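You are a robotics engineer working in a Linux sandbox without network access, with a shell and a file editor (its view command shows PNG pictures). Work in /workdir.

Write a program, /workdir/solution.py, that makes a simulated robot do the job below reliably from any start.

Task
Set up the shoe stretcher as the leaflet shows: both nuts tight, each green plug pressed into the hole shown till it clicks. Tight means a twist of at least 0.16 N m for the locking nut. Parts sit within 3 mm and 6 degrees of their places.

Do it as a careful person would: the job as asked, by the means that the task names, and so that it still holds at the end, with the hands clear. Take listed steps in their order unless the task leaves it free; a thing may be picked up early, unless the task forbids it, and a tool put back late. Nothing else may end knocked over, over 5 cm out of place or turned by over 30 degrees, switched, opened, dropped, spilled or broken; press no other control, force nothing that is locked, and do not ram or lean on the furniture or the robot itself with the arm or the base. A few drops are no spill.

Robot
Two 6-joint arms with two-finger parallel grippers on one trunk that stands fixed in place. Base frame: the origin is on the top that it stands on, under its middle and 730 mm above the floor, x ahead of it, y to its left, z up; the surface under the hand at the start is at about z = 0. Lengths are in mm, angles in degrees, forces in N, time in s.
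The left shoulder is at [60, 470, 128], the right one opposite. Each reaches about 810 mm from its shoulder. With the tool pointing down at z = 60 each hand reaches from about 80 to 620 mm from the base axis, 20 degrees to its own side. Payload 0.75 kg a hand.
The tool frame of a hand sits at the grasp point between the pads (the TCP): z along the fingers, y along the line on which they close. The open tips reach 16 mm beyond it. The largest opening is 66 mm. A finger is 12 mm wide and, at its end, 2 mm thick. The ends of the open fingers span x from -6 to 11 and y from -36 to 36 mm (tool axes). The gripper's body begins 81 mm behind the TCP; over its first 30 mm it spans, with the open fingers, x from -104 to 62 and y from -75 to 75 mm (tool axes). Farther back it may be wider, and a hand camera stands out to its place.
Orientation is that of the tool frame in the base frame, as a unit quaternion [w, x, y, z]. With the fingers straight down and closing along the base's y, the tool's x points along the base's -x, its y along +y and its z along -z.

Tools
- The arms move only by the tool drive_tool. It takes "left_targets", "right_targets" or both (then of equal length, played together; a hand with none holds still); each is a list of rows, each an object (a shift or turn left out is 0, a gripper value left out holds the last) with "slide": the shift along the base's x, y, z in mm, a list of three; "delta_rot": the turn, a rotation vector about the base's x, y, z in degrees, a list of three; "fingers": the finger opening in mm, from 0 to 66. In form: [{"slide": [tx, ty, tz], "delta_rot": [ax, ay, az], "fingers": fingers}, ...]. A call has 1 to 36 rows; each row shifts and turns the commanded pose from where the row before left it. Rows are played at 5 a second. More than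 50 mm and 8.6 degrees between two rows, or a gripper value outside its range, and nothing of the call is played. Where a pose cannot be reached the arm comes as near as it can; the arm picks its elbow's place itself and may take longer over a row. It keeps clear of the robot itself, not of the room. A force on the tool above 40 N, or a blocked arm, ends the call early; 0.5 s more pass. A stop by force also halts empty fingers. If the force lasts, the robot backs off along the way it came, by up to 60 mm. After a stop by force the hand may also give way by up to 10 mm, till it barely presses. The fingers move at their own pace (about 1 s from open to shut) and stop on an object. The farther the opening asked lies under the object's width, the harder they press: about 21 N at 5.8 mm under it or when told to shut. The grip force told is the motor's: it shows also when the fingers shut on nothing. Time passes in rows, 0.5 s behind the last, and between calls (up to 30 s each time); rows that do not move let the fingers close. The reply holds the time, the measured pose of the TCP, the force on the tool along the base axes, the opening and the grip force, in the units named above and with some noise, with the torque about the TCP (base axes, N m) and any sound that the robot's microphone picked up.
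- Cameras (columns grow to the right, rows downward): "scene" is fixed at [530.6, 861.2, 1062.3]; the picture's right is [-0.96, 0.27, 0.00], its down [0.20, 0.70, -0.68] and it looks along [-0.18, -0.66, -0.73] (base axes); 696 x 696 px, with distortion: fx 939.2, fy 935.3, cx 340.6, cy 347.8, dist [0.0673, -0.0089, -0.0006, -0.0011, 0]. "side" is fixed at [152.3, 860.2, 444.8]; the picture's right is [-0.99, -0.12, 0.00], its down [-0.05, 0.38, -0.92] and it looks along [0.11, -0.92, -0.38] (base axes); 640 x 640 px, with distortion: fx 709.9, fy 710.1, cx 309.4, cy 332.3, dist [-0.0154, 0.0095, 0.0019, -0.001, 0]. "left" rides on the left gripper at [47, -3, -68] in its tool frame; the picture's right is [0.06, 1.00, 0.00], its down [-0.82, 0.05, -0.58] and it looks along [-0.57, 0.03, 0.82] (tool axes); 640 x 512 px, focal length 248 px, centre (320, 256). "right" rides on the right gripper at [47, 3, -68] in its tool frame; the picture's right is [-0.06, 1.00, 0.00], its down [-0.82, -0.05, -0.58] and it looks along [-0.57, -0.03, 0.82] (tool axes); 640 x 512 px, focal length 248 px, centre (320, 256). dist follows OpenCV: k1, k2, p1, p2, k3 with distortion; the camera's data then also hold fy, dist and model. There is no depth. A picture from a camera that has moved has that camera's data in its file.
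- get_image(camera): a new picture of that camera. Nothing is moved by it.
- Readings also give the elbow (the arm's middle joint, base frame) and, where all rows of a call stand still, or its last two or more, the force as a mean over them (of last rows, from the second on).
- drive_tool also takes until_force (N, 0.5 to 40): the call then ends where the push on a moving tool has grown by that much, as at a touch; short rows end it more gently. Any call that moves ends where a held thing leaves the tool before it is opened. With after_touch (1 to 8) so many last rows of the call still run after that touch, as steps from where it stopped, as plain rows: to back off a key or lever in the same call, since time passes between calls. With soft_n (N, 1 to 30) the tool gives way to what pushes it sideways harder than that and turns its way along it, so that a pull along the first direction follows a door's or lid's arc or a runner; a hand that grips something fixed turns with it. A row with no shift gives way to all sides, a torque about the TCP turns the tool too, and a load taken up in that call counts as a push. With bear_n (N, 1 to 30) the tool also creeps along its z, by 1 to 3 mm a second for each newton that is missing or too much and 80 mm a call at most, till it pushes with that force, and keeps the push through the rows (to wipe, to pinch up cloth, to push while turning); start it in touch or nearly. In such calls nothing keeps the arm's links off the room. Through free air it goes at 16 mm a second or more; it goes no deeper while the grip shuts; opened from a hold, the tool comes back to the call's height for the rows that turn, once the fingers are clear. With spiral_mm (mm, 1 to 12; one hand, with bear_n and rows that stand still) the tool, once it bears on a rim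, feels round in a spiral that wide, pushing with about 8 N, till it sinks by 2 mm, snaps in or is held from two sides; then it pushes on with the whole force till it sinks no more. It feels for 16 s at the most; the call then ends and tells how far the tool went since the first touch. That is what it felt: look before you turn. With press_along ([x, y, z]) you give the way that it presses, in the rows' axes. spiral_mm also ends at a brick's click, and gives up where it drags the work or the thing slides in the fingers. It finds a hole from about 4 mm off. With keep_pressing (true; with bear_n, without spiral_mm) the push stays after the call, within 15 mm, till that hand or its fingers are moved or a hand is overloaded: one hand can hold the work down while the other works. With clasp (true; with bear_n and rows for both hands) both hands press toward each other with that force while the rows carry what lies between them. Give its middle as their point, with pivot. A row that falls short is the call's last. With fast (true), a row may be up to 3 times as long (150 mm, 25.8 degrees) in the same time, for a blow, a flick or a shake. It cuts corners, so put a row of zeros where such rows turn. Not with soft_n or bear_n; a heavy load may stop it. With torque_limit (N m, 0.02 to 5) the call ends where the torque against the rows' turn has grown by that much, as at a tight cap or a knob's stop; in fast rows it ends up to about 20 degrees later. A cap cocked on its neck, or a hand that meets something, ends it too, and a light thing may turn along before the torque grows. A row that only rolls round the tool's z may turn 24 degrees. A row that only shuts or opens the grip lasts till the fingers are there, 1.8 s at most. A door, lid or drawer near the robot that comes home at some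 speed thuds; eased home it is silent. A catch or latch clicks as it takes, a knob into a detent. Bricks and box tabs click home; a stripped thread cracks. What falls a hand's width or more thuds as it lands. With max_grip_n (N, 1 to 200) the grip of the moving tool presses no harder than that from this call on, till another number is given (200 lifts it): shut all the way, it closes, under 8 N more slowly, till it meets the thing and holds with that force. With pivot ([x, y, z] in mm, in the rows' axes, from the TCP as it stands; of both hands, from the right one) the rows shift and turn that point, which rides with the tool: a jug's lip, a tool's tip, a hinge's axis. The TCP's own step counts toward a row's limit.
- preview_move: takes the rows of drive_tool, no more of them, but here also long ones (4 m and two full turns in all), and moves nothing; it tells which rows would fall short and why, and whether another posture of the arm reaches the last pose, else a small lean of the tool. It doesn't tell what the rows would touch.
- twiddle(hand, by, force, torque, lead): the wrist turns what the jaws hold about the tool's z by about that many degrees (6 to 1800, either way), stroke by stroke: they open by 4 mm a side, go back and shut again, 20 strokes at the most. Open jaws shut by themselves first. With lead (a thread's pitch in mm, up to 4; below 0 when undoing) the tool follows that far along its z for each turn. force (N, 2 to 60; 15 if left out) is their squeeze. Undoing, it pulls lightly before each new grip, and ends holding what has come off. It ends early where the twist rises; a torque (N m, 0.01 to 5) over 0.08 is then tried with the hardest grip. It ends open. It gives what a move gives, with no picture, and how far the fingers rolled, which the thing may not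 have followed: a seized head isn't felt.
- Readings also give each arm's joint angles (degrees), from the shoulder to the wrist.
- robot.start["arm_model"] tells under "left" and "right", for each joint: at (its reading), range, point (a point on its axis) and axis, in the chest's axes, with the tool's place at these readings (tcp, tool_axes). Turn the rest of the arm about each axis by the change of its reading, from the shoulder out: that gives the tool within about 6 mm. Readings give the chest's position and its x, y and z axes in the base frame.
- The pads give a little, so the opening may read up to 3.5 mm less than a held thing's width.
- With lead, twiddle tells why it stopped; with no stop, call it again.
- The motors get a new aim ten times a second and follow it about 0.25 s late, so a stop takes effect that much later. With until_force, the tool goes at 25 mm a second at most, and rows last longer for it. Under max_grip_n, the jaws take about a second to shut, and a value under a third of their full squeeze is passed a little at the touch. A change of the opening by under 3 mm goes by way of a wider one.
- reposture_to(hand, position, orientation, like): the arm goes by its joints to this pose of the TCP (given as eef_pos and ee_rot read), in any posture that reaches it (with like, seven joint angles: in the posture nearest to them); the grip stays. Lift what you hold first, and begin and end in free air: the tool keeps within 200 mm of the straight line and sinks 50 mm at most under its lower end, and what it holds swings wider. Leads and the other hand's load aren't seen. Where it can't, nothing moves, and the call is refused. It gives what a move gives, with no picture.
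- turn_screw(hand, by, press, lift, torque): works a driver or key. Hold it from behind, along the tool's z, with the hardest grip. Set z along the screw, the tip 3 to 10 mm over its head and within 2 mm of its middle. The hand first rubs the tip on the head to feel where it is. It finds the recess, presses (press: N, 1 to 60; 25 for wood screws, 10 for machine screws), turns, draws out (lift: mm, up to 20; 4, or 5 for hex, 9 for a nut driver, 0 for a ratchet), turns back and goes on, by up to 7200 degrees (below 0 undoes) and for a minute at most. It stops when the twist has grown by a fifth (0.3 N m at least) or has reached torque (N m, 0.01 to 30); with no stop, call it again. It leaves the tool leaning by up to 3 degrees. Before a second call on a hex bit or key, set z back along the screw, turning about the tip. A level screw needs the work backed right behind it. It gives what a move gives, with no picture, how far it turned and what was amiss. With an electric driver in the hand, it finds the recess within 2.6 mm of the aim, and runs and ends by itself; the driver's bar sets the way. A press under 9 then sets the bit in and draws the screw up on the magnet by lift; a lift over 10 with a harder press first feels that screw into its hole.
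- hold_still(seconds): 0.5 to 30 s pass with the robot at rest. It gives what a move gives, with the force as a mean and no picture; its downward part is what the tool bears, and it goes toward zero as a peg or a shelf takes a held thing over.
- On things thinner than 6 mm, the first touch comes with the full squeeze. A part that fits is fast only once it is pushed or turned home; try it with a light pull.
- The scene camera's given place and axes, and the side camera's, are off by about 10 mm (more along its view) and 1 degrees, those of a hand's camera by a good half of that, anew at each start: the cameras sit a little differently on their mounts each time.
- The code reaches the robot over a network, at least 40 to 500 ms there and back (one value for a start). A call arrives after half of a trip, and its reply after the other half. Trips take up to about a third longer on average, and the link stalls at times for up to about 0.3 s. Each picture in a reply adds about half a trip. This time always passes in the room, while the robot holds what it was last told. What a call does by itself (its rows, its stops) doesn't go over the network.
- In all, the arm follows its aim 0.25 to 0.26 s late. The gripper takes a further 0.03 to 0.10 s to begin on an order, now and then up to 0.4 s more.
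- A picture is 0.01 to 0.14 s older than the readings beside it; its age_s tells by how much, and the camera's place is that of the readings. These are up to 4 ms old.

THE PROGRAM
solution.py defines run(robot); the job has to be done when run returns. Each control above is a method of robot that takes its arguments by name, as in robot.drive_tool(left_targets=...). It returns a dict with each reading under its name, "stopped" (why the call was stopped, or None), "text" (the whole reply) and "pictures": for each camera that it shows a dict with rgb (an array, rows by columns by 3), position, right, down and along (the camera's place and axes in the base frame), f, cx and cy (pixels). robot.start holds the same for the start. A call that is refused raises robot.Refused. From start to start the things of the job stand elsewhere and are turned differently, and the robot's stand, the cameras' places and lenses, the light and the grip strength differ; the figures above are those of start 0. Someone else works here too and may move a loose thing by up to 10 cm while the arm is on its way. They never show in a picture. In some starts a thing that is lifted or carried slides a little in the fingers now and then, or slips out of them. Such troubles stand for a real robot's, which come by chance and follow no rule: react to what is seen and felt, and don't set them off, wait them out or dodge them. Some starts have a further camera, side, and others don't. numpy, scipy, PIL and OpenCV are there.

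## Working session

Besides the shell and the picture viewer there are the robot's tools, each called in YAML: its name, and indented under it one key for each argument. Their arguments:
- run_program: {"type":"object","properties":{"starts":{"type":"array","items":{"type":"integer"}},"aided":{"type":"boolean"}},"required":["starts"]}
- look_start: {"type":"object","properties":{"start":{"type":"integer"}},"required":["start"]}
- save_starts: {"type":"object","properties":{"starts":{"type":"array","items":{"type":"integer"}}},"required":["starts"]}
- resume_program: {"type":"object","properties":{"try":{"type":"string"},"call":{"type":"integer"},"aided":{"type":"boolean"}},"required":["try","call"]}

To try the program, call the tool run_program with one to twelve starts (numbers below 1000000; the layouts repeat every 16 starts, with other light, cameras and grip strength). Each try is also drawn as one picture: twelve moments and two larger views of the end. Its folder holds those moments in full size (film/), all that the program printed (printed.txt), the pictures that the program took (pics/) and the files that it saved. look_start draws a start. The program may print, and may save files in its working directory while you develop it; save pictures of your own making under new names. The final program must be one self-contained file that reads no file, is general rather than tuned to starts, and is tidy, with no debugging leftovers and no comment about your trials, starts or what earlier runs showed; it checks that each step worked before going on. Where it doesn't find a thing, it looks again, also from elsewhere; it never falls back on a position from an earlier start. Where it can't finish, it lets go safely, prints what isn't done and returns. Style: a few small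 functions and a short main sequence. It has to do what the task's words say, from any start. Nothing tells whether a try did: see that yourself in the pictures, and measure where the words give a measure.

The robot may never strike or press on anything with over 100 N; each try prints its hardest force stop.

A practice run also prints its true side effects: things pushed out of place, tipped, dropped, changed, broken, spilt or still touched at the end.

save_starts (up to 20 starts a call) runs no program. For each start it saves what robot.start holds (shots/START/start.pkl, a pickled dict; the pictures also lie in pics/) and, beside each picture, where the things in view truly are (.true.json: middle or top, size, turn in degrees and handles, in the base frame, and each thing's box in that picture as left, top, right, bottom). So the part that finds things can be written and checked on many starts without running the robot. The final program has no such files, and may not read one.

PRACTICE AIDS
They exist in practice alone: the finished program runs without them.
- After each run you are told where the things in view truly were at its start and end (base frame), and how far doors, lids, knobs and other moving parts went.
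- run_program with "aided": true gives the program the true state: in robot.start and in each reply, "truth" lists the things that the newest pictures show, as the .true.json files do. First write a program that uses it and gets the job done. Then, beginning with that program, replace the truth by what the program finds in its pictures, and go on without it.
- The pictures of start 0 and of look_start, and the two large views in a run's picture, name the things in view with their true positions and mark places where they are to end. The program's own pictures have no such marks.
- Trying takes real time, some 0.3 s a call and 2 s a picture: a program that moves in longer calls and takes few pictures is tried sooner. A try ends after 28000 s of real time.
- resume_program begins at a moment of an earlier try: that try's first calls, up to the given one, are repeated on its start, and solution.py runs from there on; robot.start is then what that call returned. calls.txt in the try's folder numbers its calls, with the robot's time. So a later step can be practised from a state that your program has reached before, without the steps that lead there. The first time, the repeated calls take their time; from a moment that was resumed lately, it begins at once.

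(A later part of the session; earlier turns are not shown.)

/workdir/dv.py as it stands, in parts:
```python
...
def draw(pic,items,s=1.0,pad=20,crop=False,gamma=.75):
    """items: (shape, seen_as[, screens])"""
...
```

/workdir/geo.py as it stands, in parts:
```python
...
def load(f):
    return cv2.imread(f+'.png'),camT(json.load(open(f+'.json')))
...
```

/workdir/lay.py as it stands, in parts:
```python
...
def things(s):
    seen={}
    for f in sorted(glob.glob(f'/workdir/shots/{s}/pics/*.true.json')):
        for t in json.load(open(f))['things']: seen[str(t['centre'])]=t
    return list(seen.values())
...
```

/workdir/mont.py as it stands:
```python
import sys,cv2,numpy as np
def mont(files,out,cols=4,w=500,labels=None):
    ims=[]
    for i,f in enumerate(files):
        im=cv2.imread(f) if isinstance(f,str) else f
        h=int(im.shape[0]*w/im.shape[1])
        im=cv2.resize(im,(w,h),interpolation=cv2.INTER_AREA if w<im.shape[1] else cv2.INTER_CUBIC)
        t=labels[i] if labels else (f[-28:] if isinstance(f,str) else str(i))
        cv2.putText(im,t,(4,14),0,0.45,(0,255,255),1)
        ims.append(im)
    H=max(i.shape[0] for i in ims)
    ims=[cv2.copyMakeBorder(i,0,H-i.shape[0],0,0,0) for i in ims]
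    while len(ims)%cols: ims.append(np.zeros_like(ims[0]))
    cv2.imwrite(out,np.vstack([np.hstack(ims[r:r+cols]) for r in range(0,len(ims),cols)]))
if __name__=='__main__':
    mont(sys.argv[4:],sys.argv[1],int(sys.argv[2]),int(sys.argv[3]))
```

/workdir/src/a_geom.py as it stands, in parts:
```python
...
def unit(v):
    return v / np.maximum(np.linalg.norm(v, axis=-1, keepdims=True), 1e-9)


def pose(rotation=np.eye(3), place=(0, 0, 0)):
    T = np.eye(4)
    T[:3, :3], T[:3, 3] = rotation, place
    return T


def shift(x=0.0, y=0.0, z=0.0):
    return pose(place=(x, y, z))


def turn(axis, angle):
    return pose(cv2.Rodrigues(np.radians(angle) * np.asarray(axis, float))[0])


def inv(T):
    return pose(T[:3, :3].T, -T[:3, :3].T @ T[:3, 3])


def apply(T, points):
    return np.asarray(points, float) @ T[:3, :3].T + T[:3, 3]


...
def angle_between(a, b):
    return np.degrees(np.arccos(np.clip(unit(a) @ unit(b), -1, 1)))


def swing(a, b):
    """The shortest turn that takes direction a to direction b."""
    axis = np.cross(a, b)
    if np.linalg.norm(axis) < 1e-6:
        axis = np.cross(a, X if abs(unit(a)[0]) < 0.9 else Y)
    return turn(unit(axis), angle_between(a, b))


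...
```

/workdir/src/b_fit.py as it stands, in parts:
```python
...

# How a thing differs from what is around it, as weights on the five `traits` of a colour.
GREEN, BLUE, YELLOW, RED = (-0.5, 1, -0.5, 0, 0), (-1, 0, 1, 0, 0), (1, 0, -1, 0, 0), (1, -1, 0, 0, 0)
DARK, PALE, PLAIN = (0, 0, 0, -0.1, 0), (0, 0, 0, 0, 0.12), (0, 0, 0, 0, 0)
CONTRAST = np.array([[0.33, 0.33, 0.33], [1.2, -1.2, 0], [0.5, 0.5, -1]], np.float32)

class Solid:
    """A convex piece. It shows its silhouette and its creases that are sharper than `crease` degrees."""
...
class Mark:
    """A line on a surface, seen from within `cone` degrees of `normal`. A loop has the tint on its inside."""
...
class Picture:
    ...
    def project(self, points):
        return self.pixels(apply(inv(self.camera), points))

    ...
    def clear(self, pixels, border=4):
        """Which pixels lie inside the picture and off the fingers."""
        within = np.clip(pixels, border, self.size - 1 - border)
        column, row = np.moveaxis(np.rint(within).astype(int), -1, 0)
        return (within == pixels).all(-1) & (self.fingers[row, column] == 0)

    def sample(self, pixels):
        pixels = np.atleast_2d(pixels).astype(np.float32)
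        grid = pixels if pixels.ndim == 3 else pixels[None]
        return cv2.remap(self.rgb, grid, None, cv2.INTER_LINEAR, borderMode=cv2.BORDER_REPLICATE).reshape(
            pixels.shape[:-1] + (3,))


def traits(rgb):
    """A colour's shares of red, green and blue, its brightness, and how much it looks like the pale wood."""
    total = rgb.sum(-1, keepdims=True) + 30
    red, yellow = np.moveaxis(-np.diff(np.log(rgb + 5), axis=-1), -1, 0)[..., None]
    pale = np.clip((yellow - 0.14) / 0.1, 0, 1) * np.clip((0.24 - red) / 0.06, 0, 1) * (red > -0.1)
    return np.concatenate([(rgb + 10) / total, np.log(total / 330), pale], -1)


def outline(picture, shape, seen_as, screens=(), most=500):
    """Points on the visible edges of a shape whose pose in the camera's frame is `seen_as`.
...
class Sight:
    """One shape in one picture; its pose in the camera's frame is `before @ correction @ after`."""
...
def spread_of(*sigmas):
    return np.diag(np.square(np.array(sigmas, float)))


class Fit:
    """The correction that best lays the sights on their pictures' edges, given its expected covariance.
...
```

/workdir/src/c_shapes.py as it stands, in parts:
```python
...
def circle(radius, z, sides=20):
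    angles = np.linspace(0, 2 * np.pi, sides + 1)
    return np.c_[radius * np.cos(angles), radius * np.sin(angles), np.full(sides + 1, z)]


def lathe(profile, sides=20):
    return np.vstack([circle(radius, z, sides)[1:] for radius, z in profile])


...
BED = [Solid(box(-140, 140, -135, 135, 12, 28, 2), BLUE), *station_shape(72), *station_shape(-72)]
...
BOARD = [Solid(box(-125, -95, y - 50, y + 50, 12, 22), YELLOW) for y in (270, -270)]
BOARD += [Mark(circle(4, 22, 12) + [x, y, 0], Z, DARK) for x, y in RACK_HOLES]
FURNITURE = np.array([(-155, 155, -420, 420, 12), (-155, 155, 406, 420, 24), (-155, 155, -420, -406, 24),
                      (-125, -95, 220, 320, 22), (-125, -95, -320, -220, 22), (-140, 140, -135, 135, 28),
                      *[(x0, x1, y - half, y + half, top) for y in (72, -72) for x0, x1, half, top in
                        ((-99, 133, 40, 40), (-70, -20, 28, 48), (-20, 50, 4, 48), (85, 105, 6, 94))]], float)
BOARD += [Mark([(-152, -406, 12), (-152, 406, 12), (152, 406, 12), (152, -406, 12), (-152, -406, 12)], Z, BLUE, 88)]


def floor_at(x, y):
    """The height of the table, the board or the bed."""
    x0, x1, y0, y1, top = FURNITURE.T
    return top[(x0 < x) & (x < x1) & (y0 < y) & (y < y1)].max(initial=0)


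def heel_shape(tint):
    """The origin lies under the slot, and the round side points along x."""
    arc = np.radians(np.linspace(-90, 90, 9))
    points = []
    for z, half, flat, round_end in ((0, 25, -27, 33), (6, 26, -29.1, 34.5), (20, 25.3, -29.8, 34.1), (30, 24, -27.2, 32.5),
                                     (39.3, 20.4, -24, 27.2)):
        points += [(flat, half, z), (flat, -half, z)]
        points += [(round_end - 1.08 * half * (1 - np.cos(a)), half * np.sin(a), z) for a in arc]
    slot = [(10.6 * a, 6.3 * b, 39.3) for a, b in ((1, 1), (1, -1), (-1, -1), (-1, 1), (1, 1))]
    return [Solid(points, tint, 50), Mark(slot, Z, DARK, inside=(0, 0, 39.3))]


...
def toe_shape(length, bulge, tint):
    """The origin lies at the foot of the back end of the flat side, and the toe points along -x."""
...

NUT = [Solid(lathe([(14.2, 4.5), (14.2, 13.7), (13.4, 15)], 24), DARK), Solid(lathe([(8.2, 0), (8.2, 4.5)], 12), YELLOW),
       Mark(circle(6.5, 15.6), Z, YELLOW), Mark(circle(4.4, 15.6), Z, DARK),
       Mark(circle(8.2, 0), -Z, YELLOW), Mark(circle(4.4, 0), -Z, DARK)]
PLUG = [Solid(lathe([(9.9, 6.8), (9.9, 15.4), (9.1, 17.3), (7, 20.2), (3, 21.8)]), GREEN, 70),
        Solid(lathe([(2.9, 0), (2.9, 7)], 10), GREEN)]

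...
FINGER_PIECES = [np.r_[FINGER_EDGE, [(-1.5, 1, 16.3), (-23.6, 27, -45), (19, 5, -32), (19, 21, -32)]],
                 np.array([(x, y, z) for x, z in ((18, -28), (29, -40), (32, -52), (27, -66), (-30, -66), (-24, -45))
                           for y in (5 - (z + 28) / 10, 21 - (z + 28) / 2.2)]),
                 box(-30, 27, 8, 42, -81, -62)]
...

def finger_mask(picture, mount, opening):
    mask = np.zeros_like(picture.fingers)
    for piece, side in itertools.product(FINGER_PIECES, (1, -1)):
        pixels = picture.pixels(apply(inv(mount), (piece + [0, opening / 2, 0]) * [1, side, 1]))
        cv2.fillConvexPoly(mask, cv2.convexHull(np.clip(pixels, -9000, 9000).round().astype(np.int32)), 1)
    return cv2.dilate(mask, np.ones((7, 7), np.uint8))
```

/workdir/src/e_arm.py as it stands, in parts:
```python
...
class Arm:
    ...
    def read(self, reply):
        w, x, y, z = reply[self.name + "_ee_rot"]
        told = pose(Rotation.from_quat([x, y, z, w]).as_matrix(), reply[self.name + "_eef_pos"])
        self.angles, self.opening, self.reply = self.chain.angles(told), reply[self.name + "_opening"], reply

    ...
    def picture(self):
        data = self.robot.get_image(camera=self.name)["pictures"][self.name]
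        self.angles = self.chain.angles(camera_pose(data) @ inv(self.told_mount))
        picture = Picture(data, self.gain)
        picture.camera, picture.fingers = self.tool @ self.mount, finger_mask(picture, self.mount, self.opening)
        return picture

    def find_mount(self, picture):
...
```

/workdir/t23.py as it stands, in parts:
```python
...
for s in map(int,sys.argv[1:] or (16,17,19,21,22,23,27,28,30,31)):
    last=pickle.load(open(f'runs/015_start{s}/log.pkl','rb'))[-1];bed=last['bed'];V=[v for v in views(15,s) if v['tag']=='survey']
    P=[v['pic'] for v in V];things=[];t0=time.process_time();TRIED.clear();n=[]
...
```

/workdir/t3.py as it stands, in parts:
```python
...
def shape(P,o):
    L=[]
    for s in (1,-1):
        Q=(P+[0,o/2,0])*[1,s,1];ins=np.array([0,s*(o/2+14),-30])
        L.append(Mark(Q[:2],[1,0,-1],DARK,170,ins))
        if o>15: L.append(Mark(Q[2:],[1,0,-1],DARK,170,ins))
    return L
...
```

View /workdir/tmp/m.png

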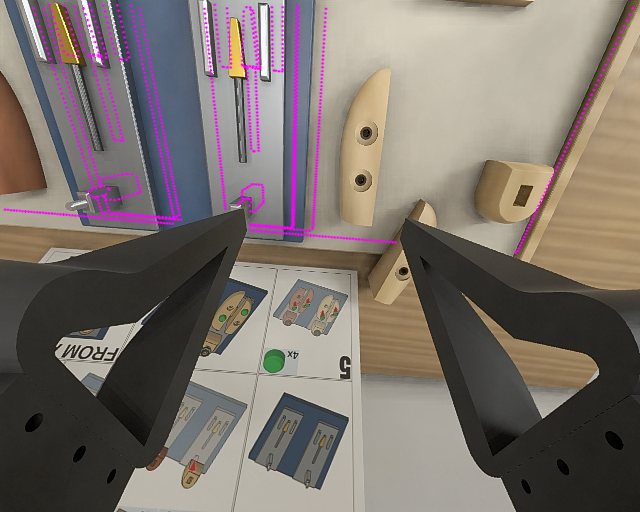

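```bash
cd /workdir && cp -r src tmp/src_v1 && python3 - <<'E'
import re
def sub(f,a,b):
    s=open(f).read();assert a in s,(f,a);open(f,'w').write(s.replace(a,b,1))
sub('src/b_fit.py','''# How a thing differs from what is around it, as weights on the five `traits` of a colour.
GREEN, BLUE, YELLOW, RED = (-0.5, 1, -0.5, 0, 0), (-1, 0, 1, 0, 0), (1, 0, -1, 0, 0), (1, -1, 0, 0, 0)
DARK, PALE, PLAIN = (0, 0, 0, -0.1, 0), (0, 0, 0, 0, 0.12), (0, 0, 0, 0, 0)
''','''# How a thing differs from what is around it, as weights on the six `traits` of a colour.
GREEN, BLUE, YELLOW, RED = (-0.5, 1, -0.5, 0, 0, 0), (-1, 0, 1, 0, 0, 0), (1, 0, -1, 0, 0, 0), (1, -1, 0, 0, 0, 0)
DARK, PALE, BRASS, PLAIN = (0, 0, 0, -0.1, 0, 0), (0, 0, 0, 0, 0.12, 0), (0, 0, 0, 0, 0, 0.5), (0, 0, 0, 0, 0, 0)
''')
sub('src/b_fit.py','''its brightness, and how much it looks like the pale wood."""''','''its brightness, and how much it looks like pale wood and like brass."""''')
sub('src/b_fit.py','''    pale = np.clip((yellow - 0.14) / 0.1, 0, 1) * np.clip((0.24 - red) / 0.06, 0, 1) * (red > -0.1)
    return np.concatenate([(rgb + 10) / total, np.log(total / 330), pale], -1)
''','''    pale = np.clip((yellow - 0.14) / 0.1, 0, 1) * np.clip((0.24 - red) / 0.06, 0, 1) * (red > -0.1)
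    brass = np.clip((yellow - 0.55) / 0.4, 0, 1) * (red > 0) * (red < 0.7 * yellow)
    return np.concatenate([(rgb + 10) / total, np.log(total / 330), pale, brass], -1)
''')
sub('src/b_fit.py','''    def sample(self, pixels):''','''    def covered(self, clouds, width):
        """Marks the pixels that convex clouds of points cover, which are given in the camera's frame, and a rim."""
        mask = np.zeros_like(self.fingers)
        for points in clouds:
            cv2.fillConvexPoly(mask, cv2.convexHull(np.clip(self.pixels(points), -9000, 9000).round().astype(np.int32)), 1)
        return cv2.dilate(mask, np.ones((2 * width + 1,) * 2, np.uint8))

    def sample(self, pixels):''')
s=open('src/c_shapes.py').read()
i=s.index('def finger_mask')
s=s[:i]+'''def finger_clouds(opening):
    return [(piece + [0, opening / 2, 0]) * [1, side, 1] for piece in FINGER_PIECES for side in (1, -1)]
'''
i=s.index('def floor_at');j=s.index('def heel_shape')
s=s[:i]+'''GRID = np.stack(np.meshgrid(np.arange(-450, 400, 2.0), np.arange(-750, 750, 2.0), indexing="ij"), -1)
FLOOR = np.max([top * ((GRID > (x0, y0)) & (GRID < (x1, y1))).all(-1) for x0, x1, y0, y1, top in FURNITURE], 0)


def cells_of(points):
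    """The rows and columns of the grid's cells under the points."""
    index = np.rint((np.asarray(points)[..., :2] - GRID[0, 0]) / 2).astype(int)
    return tuple(np.moveaxis(np.clip(index, 0, np.subtract(FLOOR.shape, 1)), -1, 0))


'''+s[j:]
s=s.replace('''FURNITURE = np.array([(-155''','''BOARD += [Mark([(-152, -406, 12), (-152, 406, 12), (152, 406, 12), (152, -406, 12), (-152, -406, 12)], Z, BLUE, 88)]
FURNITURE = np.array([(-155''').replace('''(85, 105, 6, 94))]], float)
BOARD += [Mark([(-152, -406, 12), (-152, 406, 12), (152, 406, 12), (152, -406, 12), (-152, -406, 12)], Z, BLUE, 88)]


''','''(85, 105, 6, 94))]], np.float32)
''')
open('src/c_shapes.py','w').write(s)
s=open('src/e_arm.py').read()
s=s.replace('''        picture.camera, picture.fingers = self.tool @ self.mount, finger_mask(picture, self.mount, self.opening)
        return picture
''','''        return self.mounted(picture)

    def mounted(self, picture):
        picture.camera = self.tool @ self.mount
        picture.fingers = picture.covered([apply(inv(self.mount), cloud) for cloud in finger_clouds(self.opening)], 3)
        return picture
''').replace('''        picture.camera, picture.fingers = self.tool @ self.mount, finger_mask(picture, self.mount, self.opening)
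        return fit.support''','''        self.mounted(picture)
        return fit.support''')
open('src/e_arm.py','w').write(s)
E
cat > src/f_find.py <<'E'


# ---------------------------------------------------------------- finding the parts

class Kind:
    """A kind of part. `sign` is the colour that gives it away, and its body shows at least so much of its own tint.
    `ups` are its directions that may point up while it rests, the usual one first."""

    def __init__(self, name, shape, sign, least, needed, ups, count=1):
        self.name, self.shape, self.sign, self.least, self.needed, self.count = name, shape, sign, least, needed, count
        self.body, self.ups, self.round = shape[0], unit(np.array(ups, float)), count > 1
        self.points = np.vstack([piece.points for piece in shape])
        self.middle = (self.body.points.min(0) + self.body.points.max(0)) / 2
        self.size = np.ptp(self.body.points, axis=0).max()

    def resting(self, up, yaw, place):
        """The pose in which it lies on whatever is at that place."""
        T = turn(Z, yaw) @ swing(up, Z) @ shift(*-self.middle)
        return shift(place[0], place[1], FLOOR[cells_of(place)] - apply(T, self.points)[:, 2].min()) @ T


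class Thing:
    """A part of some kind at some pose. `support` tells how well it fits the pictures that it was last seen in."""

    def __init__(self, kind, pose, support=0.0):
        self.kind, self.pose, self.support, self.middle = kind, pose, support, apply(pose, kind.middle)
        self.seen, self.tilt = support > kind.needed, angle_between(pose[:3, 2], Z)

    def fitted(self, pictures, spread, reaches, others=()):
        """The part as the pictures show it, if it is off by about so many mm and degrees and others may hide it."""
        kind, about = self.kind, shift(*self.middle)
        sights = [Sight(picture, kind.shape, inv(picture.camera) @ about, inv(about) @ self.pose,
                        [(other.kind.body, inv(picture.camera) @ other.pose) for other in others], 250) for picture in pictures]
        fit = Fit(sights, spread_of(*spread), reaches)
        found = about @ fit.correction @ inv(about) @ self.pose
        pixels = [picture.project(apply(found, kind.middle + 0.7 * (kind.body.points - kind.middle))) for picture in pictures]
        colours = np.vstack([picture.sample(uv)[picture.clear(uv)] for picture, uv in zip(pictures, pixels)])
        coloured = len(colours) > 0 and np.percentile(traits(colours) @ kind.body.tint, 60) > kind.least
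        return Thing(kind, found, fit.support if coloured and fit.count > 15 else 0.0)

    def covers(self, point, margin):
        """Whether a point lies over or under the part."""
        corners = apply(self.pose, self.kind.points)[:, :2].astype(np.float32)
        return cv2.pointPolygonTest(cv2.convexHull(corners), tuple(map(float, point[:2])), True) > -margin


def block_kinds(wood, tint, least, bulge):
    sides = [Z, Y, -Y, X, -X, -Z]
    return [Kind(f"{wood} heel block", heel_shape(tint), tint, least, 0.7, sides),
            Kind(f"long {wood} toe block", toe_shape(140, -bulge, tint), tint, least, 0.7, sides),
            Kind(f"short {wood} toe block", toe_shape(120, bulge, tint), tint, least, 0.7, sides)]


ROUND_UPS = [turn(Y, angle)[:3, 2] for angle in (0, 90, 180, 45, 135)]
PALE_BLOCKS, DARK_BLOCKS = block_kinds("pale", PALE, 0.05, 1), block_kinds("dark", RED, 0.14, -1)
NUTS, PLUGS = Kind("locking nut", NUT, BRASS, -0.015, 0.42, ROUND_UPS, 2), Kind("plug", PLUG, GREEN, 0.12, 0.6, ROUND_UPS, 4)
FAMILIES = [DARK_BLOCKS, PALE_BLOCKS, [PLUGS], [NUTS]]
WEDGES = [piece.points for piece in BED if piece.tint == YELLOW and piece.points[:, 2].max() > 45]


def patches(kind, pictures, things):
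    """Places where the kind's sign stands out, other than on the known things; the clearest first."""
    cells = np.dstack([GRID, FLOOR + (10 if kind.round else 22)])[60:330]
    known = WEDGES + [apply(thing.pose, thing.kind.points) for thing in things]
    contrast = np.zeros(cells.shape[:2])
    for picture in pictures:
        free = copy.copy(picture)
        clouds = [apply(inv(picture.camera), cloud) for cloud in known]
        free.fingers = picture.fingers | picture.covered([cloud for cloud in clouds if cloud[:, 2].min() > 0], 2)
        pixels = free.project(cells)
        seen = (free.clear(pixels) & (unit(cells - free.camera[:3, 3])[..., 2] < -0.55)).astype(np.float32)
        level = np.zeros_like(seen)
        level[seen > 0] = traits(free.sample(pixels)[seen > 0]) @ kind.sign
        near, wide = (cv2.GaussianBlur(level, (0, 0), k) / (cv2.GaussianBlur(seen, (0, 0), k) + 0.05)
                      for k in np.array([1, 2.5]) * (3 if kind.round else 6))
        contrast = np.maximum(contrast, (near - wide) * seen)
    peaks = (contrast > 0.012) & (contrast == cv2.dilate(contrast, np.ones((13, 13))))
    return cells[peaks][np.argsort(-contrast[peaks])]


def guesses(kind, ups, picture, place):
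    """For each way to lie, the part near the place whose outline best fits the colours; the best first."""
    steps = np.linspace(-1, 1, 17) * max(0.4 * kind.size, 14)
    offsets = np.array(list(itertools.product(steps, steps, [0])))
    width = 0.05 * kind.size * picture.f / np.linalg.norm(place - picture.camera[:3, 3]) + 1
    found = []
    for up in ups:
        for yaw in range(0, 360, 12 if not kind.round else 360 if abs(up[2]) > 0.99 else 30):
            T = kind.resting(up, yaw, place)
            points, normals, tints = outline(picture, kind.shape, inv(picture.camera) @ T, most=60)
            if len(points) > 10:
                pixels = picture.project(apply(T, points) + offsets[:, None])
                change = traits(picture.sample(pixels - width * normals)) - traits(picture.sample(pixels + width * normals))
                score = (np.clip((change * tints).sum(2) / 0.04, -0.5, 1) * picture.clear(pixels)).mean(1)
                found.append((score.max(), shift(*offsets[score.argmax()]) @ T))
    return [Thing(kind, T) for _, T in sorted(found, key=lambda guess: -guess[0])]


def views_of(place, radius, pictures):
    """The pictures that show most of a place, the best first."""
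    def worth(picture):
        shown = picture.clear(picture.project(np.vstack([circle(k * radius, 0) for k in (0.4, 1)]) + place)).mean()
        sight = picture.camera[:3, 3] - place
        return shown ** 2 * max(unit(sight)[2], 0) * 300 / np.linalg.norm(sight)

    return [picture for picture in sorted(pictures, key=worth, reverse=True) if worth(picture) > 0.15]


def best_fit(kinds, pictures, place, others, tries=3, toppled=False):
    """The part near the place that best fits the pictures, of any of the kinds and lying in any way."""
    fits = [guess.fitted(pictures, (8, 8, 6, 10, 10, 10), (6, 4, 2.5) if kind.round else (10, 6, 4, 2.5), others)
            for kind in kinds for guess in guesses(kind, kind.ups[:6 if toppled or kind.round else 1], pictures[0], place)[:tries]]
    TRIED.append((place, fits))  #D
    return max(fits, key=lambda fit: fit.support, default=Thing(kinds[0], np.eye(4)))


def search(kinds, pictures, things, toppled=False):
    """Add to the things those of the kinds that are still missing and show in the pictures."""
    found = []
    for place in patches(kinds[0], pictures, things)[:25]:
        missing = [kind for kind in kinds if sum(thing.kind is kind for thing in things) < kind.count]
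        views = views_of(place, 0.6 * max(kind.size for kind in kinds), pictures)[:2]
        if missing and views and not any(thing.covers(place, 5) for thing in things):
            best = best_fit(missing, views, place, (), toppled=toppled)
            if best.seen and not any(thing.covers(best.middle, 0) for thing in things):
                (things if best.support > 0.82 else found).append(best)
    for thing in sorted(found, key=lambda thing: -thing.support):
        count = sum(other.kind is thing.kind for other in things)
        if count < thing.kind.count and not any(other.covers(thing.middle, 0) for other in things):
            things.append(thing)
TRIED = []  #D
E
python3 t23.py
```

```text
16 15.6s [4, 10, 14, 18] 101 99 95 99 95 88 92 103 99 103 84 | wrong 0.78 short pale toe block MISS locking nut [-170.  197.    8.] best 0.62 FALSE locking nut [-161.  222.   10.] 0.64
17 12.0s [3, 10, 14, 16] 100 95 90 104 102 92 100 99 101 104 85 93 | wrong 0.79 short dark toe block
19 6.6s [3, 8, 12, 14] 102 98 88 93 98 90 102 95 101 102 103 99 | wrong 0.75 short dark toe block
21 6.8s [3, 9, 13, 15] 100 91 90 104 101 88 104 101 101 100 104 94 | wrong 0.78 short dark toe block
22 11.6s [3, 12, 16, 22] 102 100 91 104 101 94 103 104 63 103 104 101 | wrong 0.80 short dark toe block
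23 35.8s [3, 27, 31, 46] 94 103 102 91 104 104 98 104 104 | wrong 0.70 short dark toe block MISS long pale toe block [ 30. 188.  38.] best 0.72 MISS pale heel block [ 62. 355.  32.] best 0.68 MISS locking nut [-201. -290.    8.] best 0.66 FALSE long pale toe block [ 40. 182.  31.] 0.72 FALSE locking nut [-315.  411.   14.] 0.67
27 14.1s [3, 10, 14, 20] 100 94 92 103 100 91 103 104 57 103 100 98 | wrong 0.64 long pale toe block
28 8.9s [4, 9, 13, 18] 102 96 89 103 91 90 102 104 88 104 103 70 | wrong 0.79 short dark toe block
30 9.8s [3, 8, 12, 17] 94 96 86 104 101 93 86 104 57 102 104 101 | wrong 0.75 short dark toe block
31 8.5s [3, 10, 14, 16] 102 100 91 104 98 90 104 99 102 105 103 92 | wrong 0.79 short dark toe block
```

```bash
cd /workdir && python3 - <<'E'
def sub(f,a,b):
    s=open(f).read();assert a in s,(f,a);open(f,'w').write(s.replace(a,b,1))
sub('src/f_find.py','''    return max(fits, key=lambda fit: fit.support, default=Thing(kinds[0], np.eye(4)))''','''    return max((fit for fit in fits if fit.covers(place, 5)), key=lambda fit: fit.support, default=Thing(kinds[0], np.eye(4)))''')
sub('t23.py',"if v['tag']=='survey']","if v['tag']=='survey' and v['support']>.5]")
E
python3 t23.py 16 23 22
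cat > t29.py <<'E'
from dv import *
exec(open('devlib.py').read())
ims=[];lab=[]
for s in map(int,sys.argv[1:] or (16,17,19,21,22,23,27,28,30,31)):
    bed=pickle.load(open(f'runs/015_start{s}/log.pkl','rb'))[-1]['bed'];V=[v for v in views(15,s) if v['tag']=='close'];o=[];t0=time.process_time()
    for i in range(0,len(V)-2,3):
        v=V[i];c=[t for t in V[i+2]['truth'] if t['name']==v['name'] and np.linalg.norm(apply(inv(bed),t['centre'])-v['centre'])<3]
        if not c: o.append('moved');continue
        t=c[0];kind=NUTS if 'nut' in t['name'] else PLUGS;TRIED.clear()
        P=[V[i+1]['pic'],V[i+2]['pic']];b=best_fit([kind],P,v['centre']+[2,-2,0],(),6)
        second=max([f.support for f in TRIED[0][1] if angle_between(f.pose[:3,2],b.pose[:3,2])>25],default=0)
        o.append('%s%d>%d %d/%d%s'%(t['name'][0],t['tilt'],b.tilt,b.support*100,second*100,' BAD' if abs(b.tilt-t['tilt'])>8 else ''))
        if abs(b.tilt-t['tilt'])>8:
            for p in P: ims.append(draw(p,[(kind.shape,inv(p.camera)@b.pose)],200,crop=True,pad=12));lab.append(str(s)+' '+o[-1])
    print(s,'%.1fs'%(time.process_time()-t0),' | '.join(o))
if ims: mont(ims,'tmp/m.png',6,200,lab)
E
python3 t29.py
```

```text
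16 8.5s [4, 10, 14, 18] 101 99 95 99 95 88 92 103 62 99 103 84 | wrong 0.78 short pale toe block
23 8.6s [3, 10, 14, 23] 101 103 93 103 102 91 104 104 98 104 104 | wrong 0.79 short dark toe block MISS locking nut [-201. -290.    8.] best 0.66 FALSE locking nut [-315.  411.   14.] 0.67
22 10.0s [3, 12, 16, 22] 102 100 91 104 101 94 103 104 63 103 104 101 | wrong 0.80 short dark toe block
16 2.0s b0>1 100/89 | b0>1 103/85 | l0>132 48/45 BAD | b0>3 103/88 | b0>1 104/90 | l90>82 72/56
17 1.6s b0>1 103/92 | moved | l0>3 95/50 | b0>2 98/79 | b90>10 85/84 BAD | l0>2 87/50
19 1.8s b0>2 103/86 | b0>2 102/86 | l0>1 93/63 | b90>6 86/85 BAD | b0>2 104/90 | l0>0 96/53
21 1.8s b0>0 105/92 | b2>2 103/96 | l0>2 94/60 | b180>4 72/70 BAD | b0>1 104/88 | l47>45 85/55
22 1.8s b0>0 104/93 | b0>1 104/94 | l0>171 57/53 BAD | b0>1 64/63 | b0>48 82/81 BAD | l0>1 87/55
23 1.4s b0>0 104/93 | b0>2 104/94 | l23>18 86/51 | b0>3 100/85 | b0>0 104/86
27 1.5s b0>1 104/92 | b0>1 104/90 | l0>1 86/49 | moved | b46>68 93/92 BAD | l0>1 94/50
28 1.8s b0>1 103/93 | b0>1 103/84 | l90>90 79/45 | b0>42 70/69 BAD | b0>1 104/92 | l0>2 86/51
30 1.8s b0>1 104/90 | l0>2 88/45 | b0>0 103/89 | b180>5 85/74 BAD | b0>0 101/80 | l0>0 91/48
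31 1.9s b0>1 103/87 | b180>7 82/72 BAD | l0>1 95/50 | b0>1 98/85 | b0>1 100/83 | l0>128 44/38 BAD
```

View /workdir/tmp/m.png

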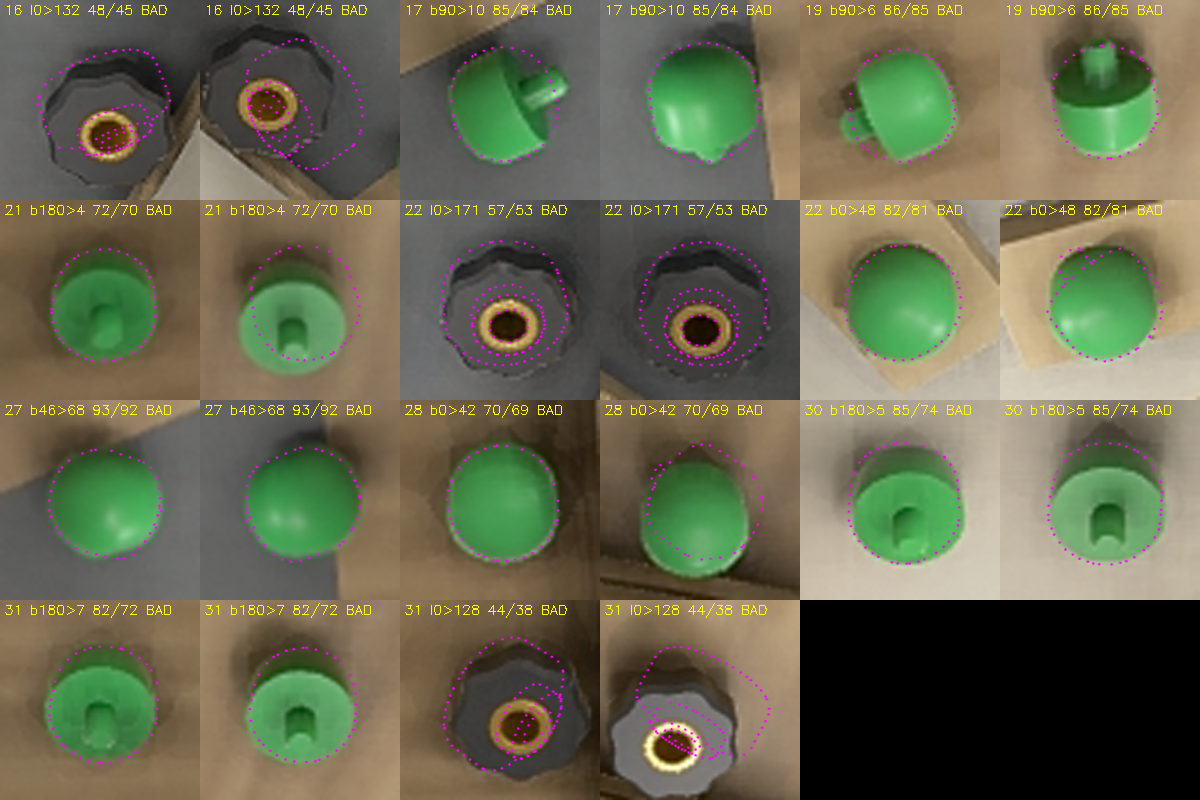

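```bash
cd /workdir && python3 - <<'E'
def sub(f,a,b):
    s=open(f).read();assert a in s,(f,a);open(f,'w').write(s.replace(a,b,1))
sub('src/c_shapes.py','(13.4, 15)], 24), DARK),','(13.4, 15)], 24), PLAIN, 50),')
sub('src/c_shapes.py','Solid(lathe([(2.9, 0), (2.9, 7)], 10), GREEN)]','Solid(lathe([(2.9, 0), (2.9, 7)], 10))]')
f='src/f_find.py'
sub(f,'''    def __init__(self, kind, pose, support=0.0):
        self.kind, self.pose, self.support, self.middle = kind, pose, support, apply(pose, kind.middle)
        self.seen, self.tilt = support > kind.needed, angle_between(pose[:3, 2], Z)
''','''    def __init__(self, kind, pose, support=0.0, edges=0):
        self.kind, self.pose, self.support, self.middle = kind, pose, support, apply(pose, kind.middle)
        self.seen, self.score, self.tilt = support > kind.needed, (support - 0.4) * edges, angle_between(pose[:3, 2], Z)
''')
sub(f,"@ kind.body.tint, 60) > kind.least","@ kind.tint, 60) > kind.least")
sub(f,"fit.count > 15 else 0.0)","fit.count > 15 else 0.0, fit.count)")
sub(f,"def __init__(self, name, shape, sign, least, needed, ups, count=1):\n","def __init__(self, name, shape, sign, tint, least, needed, ups, count=1):\n        self.tint = tint\n")
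s=open(f).read().replace("tint, least, 0.7, sides","tint, tint, least, 0.7, sides").replace("BRASS, -0.015","BRASS, DARK, -0.015").replace("GREEN, 0.12","GREEN, GREEN, 0.12")
i=s.index('def guesses');j=s.index('def views_of')
s=s[:i]+'''def guesses(kind, ups, picture, place):
    """For each way to lie, the part near the place whose outline best fits the colours."""
    steps = np.linspace(-1, 1, 17) * max(0.4 * kind.size, 14)
    offsets = np.array(list(itertools.product(steps, steps, [0])))
    width = 0.05 * kind.size * picture.f / np.linalg.norm(place - picture.camera[:3, 3]) + 1
    for up in ups:
        for yaw in range(0, 360, 12 if not kind.round else 360 if abs(up[2]) > 0.99 else 30):
            T = kind.resting(up, yaw, place)
            points, normals, tints = outline(picture, kind.shape, inv(picture.camera) @ T, most=60)
            if len(points) < 10:
                yield Thing(kind, T)
                continue
            pixels = picture.project(apply(T, points) + offsets[:, None])
            change = traits(picture.sample(pixels - width * normals)) - traits(picture.sample(pixels + width * normals))
            change = np.where(tints.any(1), (change * tints).sum(2) / 0.04, np.minimum(abs(change[..., 3]), 0.6))
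            score = (np.clip(change, -0.5, 1) * picture.clear(pixels)).mean(1)
            yield Thing(kind, shift(*offsets[score.argmax()]) @ T, score.max())


'''+s[j:]
i=s.index('def best_fit');j=s.index('def search')
s=s[:i]+'''def best_fit(kinds, pictures, place, toppled):
    """The part at the place that best fits the pictures, of any of the kinds."""
    fits = []
    for kind in kinds:
        tries = guesses(kind, kind.ups[:6 if toppled or kind.round else 1], pictures[0], place)
        fits += [guess.fitted(pictures, (8, 8, 6, 10, 10, 10), (6, 4, 2.5) if kind.round else (10, 6, 4, 2.5))
                 for guess in sorted(tries, key=lambda guess: -guess.support)[:3]]
    TRIED.append((place, fits))  #D
    return max((fit for fit in fits if fit.covers(place, 5)), key=lambda fit: fit.support, default=Thing(kinds[0], np.eye(4)))


def way_of_lying(kind, pictures, place, others):
    """The round part near the place, lying in the way that best fits close pictures from several sides."""
    fits = [[guess.fitted([picture], (3, 3, 1.5, 8, 8, 8), (6, 4, 2.5), others)
             for guess in guesses(kind, kind.ups, picture, place)] for picture in pictures]
    TRIED.append((place, list(zip(*fits))))  #D
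    best = max(zip(*fits), key=lambda same: sum(fit.score for fit in same))
    return max(best, key=lambda fit: fit.score)


'''+s[j:].replace("place, (), toppled=toppled)","place, toppled)")
open(f,'w').write(s)
s=open('t29.py').read()
s=s.replace("P=[V[i+1]['pic'],V[i+2]['pic']];b=best_fit([kind],P,v['centre']+[2,-2,0],(),6)","P=[V[i+k]['pic'] for k in range(3)];b=way_of_lying(kind,P,v['centre']+[2,-2,0],())")
s=s.replace("second=max([f.support for f in TRIED[0][1] if angle_between(f.pose[:3,2],b.pose[:3,2])>25],default=0)","S=[(sum(f.score for f in F),max(F,key=lambda f:f.score)) for F in TRIED[0][1]];first=max(x[0] for x in S);second=max(x[0] for x in S if angle_between(x[1].pose[:3,2],b.pose[:3,2])>30)")
s=s.replace("%d/%d%s'%","%.2f %d/%d%s'%").replace("b.support*100,second*100","b.support,first,second")
open('t29.py','w').write(s)
E
python3 t29.py
```

```text
16 13.3s b0>1 1.05 77/72 | b0>176 0.83 84/75 BAD | l0>1 0.88 174/100 | b0>4 1.04 77/76 | b0>1 1.05 78/77 | l90>87 0.83 119/43
17 11.3s b0>0 1.05 78/73 | moved | l0>1 0.81 153/47 | b0>0 1.05 79/75 | b90>89 0.94 85/63 | l0>2 0.84 165/72
19 13.3s b0>1 1.04 77/72 | b0>1 1.06 78/72 | l0>0 0.85 165/73 | b90>90 0.92 82/59 | b0>1 1.05 77/76 | l0>0 0.85 156/67
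21 12.6s b0>179 0.80 76/73 BAD | b2>2 1.02 73/62 | l0>2 0.81 148/69 | b180>178 0.92 99/62 | b0>1 1.05 72/70 | l47>43 0.80 135/55
22 13.1s b0>178 0.79 68/68 BAD | b0>178 0.84 74/68 BAD | l0>2 0.86 145/81 | b0>0 1.05 71/70 | b0>170 0.78 80/76 BAD | l0>2 0.84 151/71
23 10.5s b0>178 0.84 79/70 BAD | b0>178 0.83 77/69 BAD | l23>17 0.82 145/79 | b0>177 0.84 77/71 BAD | b0>1 1.05 71/71
27 11.7s b0>178 0.82 80/72 BAD | b0>173 0.80 77/76 BAD | l0>2 0.84 149/70 | moved | b46>48 1.03 70/54 | l0>0 0.84 146/54
28 13.7s b0>3 1.05 76/72 | b0>177 0.80 75/72 BAD | l90>87 0.83 105/49 | b0>178 0.81 75/71 BAD | b0>1 1.05 75/69 | l0>2 0.82 162/67
30 14.4s b0>2 1.04 79/76 | l0>1 0.82 148/68 | b0>178 0.85 81/77 BAD | b180>178 0.93 114/75 | b0>0 1.05 82/74 | l0>1 0.83 160/65
31 13.8s b0>177 0.78 77/75 BAD | b180>178 0.94 103/63 | l0>1 0.87 160/58 | b0>1 1.05 71/70 | b0>0 1.05 81/79 | l0>1 0.82 157/73
```

```bash
cd /workdir && sed -i 's/(support - 0.4) \* edges/(support - kind.needed) * edges/; s/-0.015, 0.42/-0.015, 0.55/; s/0.12, 0.6, ROUND/0.12, 0.72, ROUND/' src/f_find.py && (python3 t29.py > tmp/o1.txt & python3 t23.py > tmp/o2.txt; wait; cat tmp/o1.txt tmp/o2.txt)
```

```text
16 13.4s b0>1 1.05 39/27 | b0>1 1.07 38/28 | l0>1 0.88 115/43 | b0>4 1.04 39/28 | b0>1 1.05 39/26 | l90>87 0.83 73/-1
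17 11.1s b0>0 1.05 39/27 | moved | l0>1 0.81 92/-7 | b0>0 1.05 40/29 | b90>89 0.94 33/22 | l0>2 0.84 105/14
19 13.6s b0>1 1.04 38/29 | b0>1 1.06 40/29 | l0>0 0.85 104/16 | b90>90 0.92 34/19 | b0>1 1.05 39/27 | l0>0 0.85 98/11
21 13.0s b0>0 1.05 37/27 | b2>1 1.04 35/18 | l0>2 0.81 89/14 | b180>178 0.92 35/26 | b0>1 1.05 36/25 | l47>43 0.80 84/3
22 12.8s b0>0 1.04 34/24 | b0>1 1.04 34/26 | l0>2 0.86 92/30 | b0>0 1.05 35/25 | b0>4 1.03 37/22 | l0>2 0.84 93/20
23 10.6s b0>0 1.05 35/26 | b0>0 1.05 35/25 | l23>17 0.82 91/29 | b0>1 1.05 36/26 | b0>1 1.05 36/25
27 11.6s b0>0 1.05 36/25 | b0>1 1.05 38/27 | l0>2 0.84 94/16 | moved | b46>48 1.03 31/17 | l0>0 0.84 89/0
28 13.4s b0>3 1.05 38/28 | b0>2 1.04 36/26 | l90>87 0.83 61/5 | b0>1 1.05 35/28 | b0>1 1.05 38/29 | l0>2 0.82 103/16
30 15.5s b0>2 1.04 39/27 | l0>1 0.82 89/8 | b0>1 1.05 38/23 | b180>178 0.93 41/34 | b0>0 1.05 41/25 | l0>1 0.83 99/1
31 15.1s b0>0 1.05 37/26 | b180>178 0.94 37/26 | l0>1 0.87 100/0 | b0>1 1.05 34/23 | b0>0 1.05 41/27 | l0>1 0.82 97/19
16 7.9s [3, 9, 13, 17] 101 99 95 99 95 88 92 103 71 96 103 | wrong 0.66 short pale toe block MISS locking nut [ 166. -359.   14.] best 0.52
17 9.0s [3, 10, 14, 19] 100 95 90 104 102 92 100 103 71 104 83 69 | wrong 0.79 short dark toe block
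19 7.6s [3, 8, 12, 18] 102 98 88 93 98 90 102 94 70 97 103 68 | wrong 0.75 short dark toe block
21 8.2s [3, 9, 13, 19] 100 91 90 104 101 88 104 102 73 100 104 75 | wrong 0.78 short dark toe block
22 10.0s [3, 12, 16, 22] 102 100 91 104 101 94 103 104 76 103 104 75 | wrong 0.80 short dark toe block
23 8.7s [3, 10, 14, 23] 101 103 93 103 102 91 104 104 72 104 104 | wrong 0.79 short dark toe block MISS locking nut [-201. -290.    8.] best 0.62 FALSE locking nut [-309.  405.   14.] 0.73
27 8.4s [3, 10, 14, 20] 100 94 92 103 100 91 103 104 75 103 100 70 | wrong 0.64 long pale toe block
28 7.3s [4, 9, 13, 18] 102 96 89 103 91 90 102 104 104 103 75 | wrong 0.79 short dark toe block MISS locking nut [-173.  184.   14.] best 0.72 FALSE locking nut [-161.  183.   12.] 0.72
30 8.0s [3, 8, 12, 17] 94 96 86 104 101 93 87 104 73 102 104 73 | wrong 0.75 short dark toe block
31 8.9s [3, 10, 14, 19] 102 100 92 104 98 90 104 99 70 105 103 74 | wrong 0.79 short dark toe block
```

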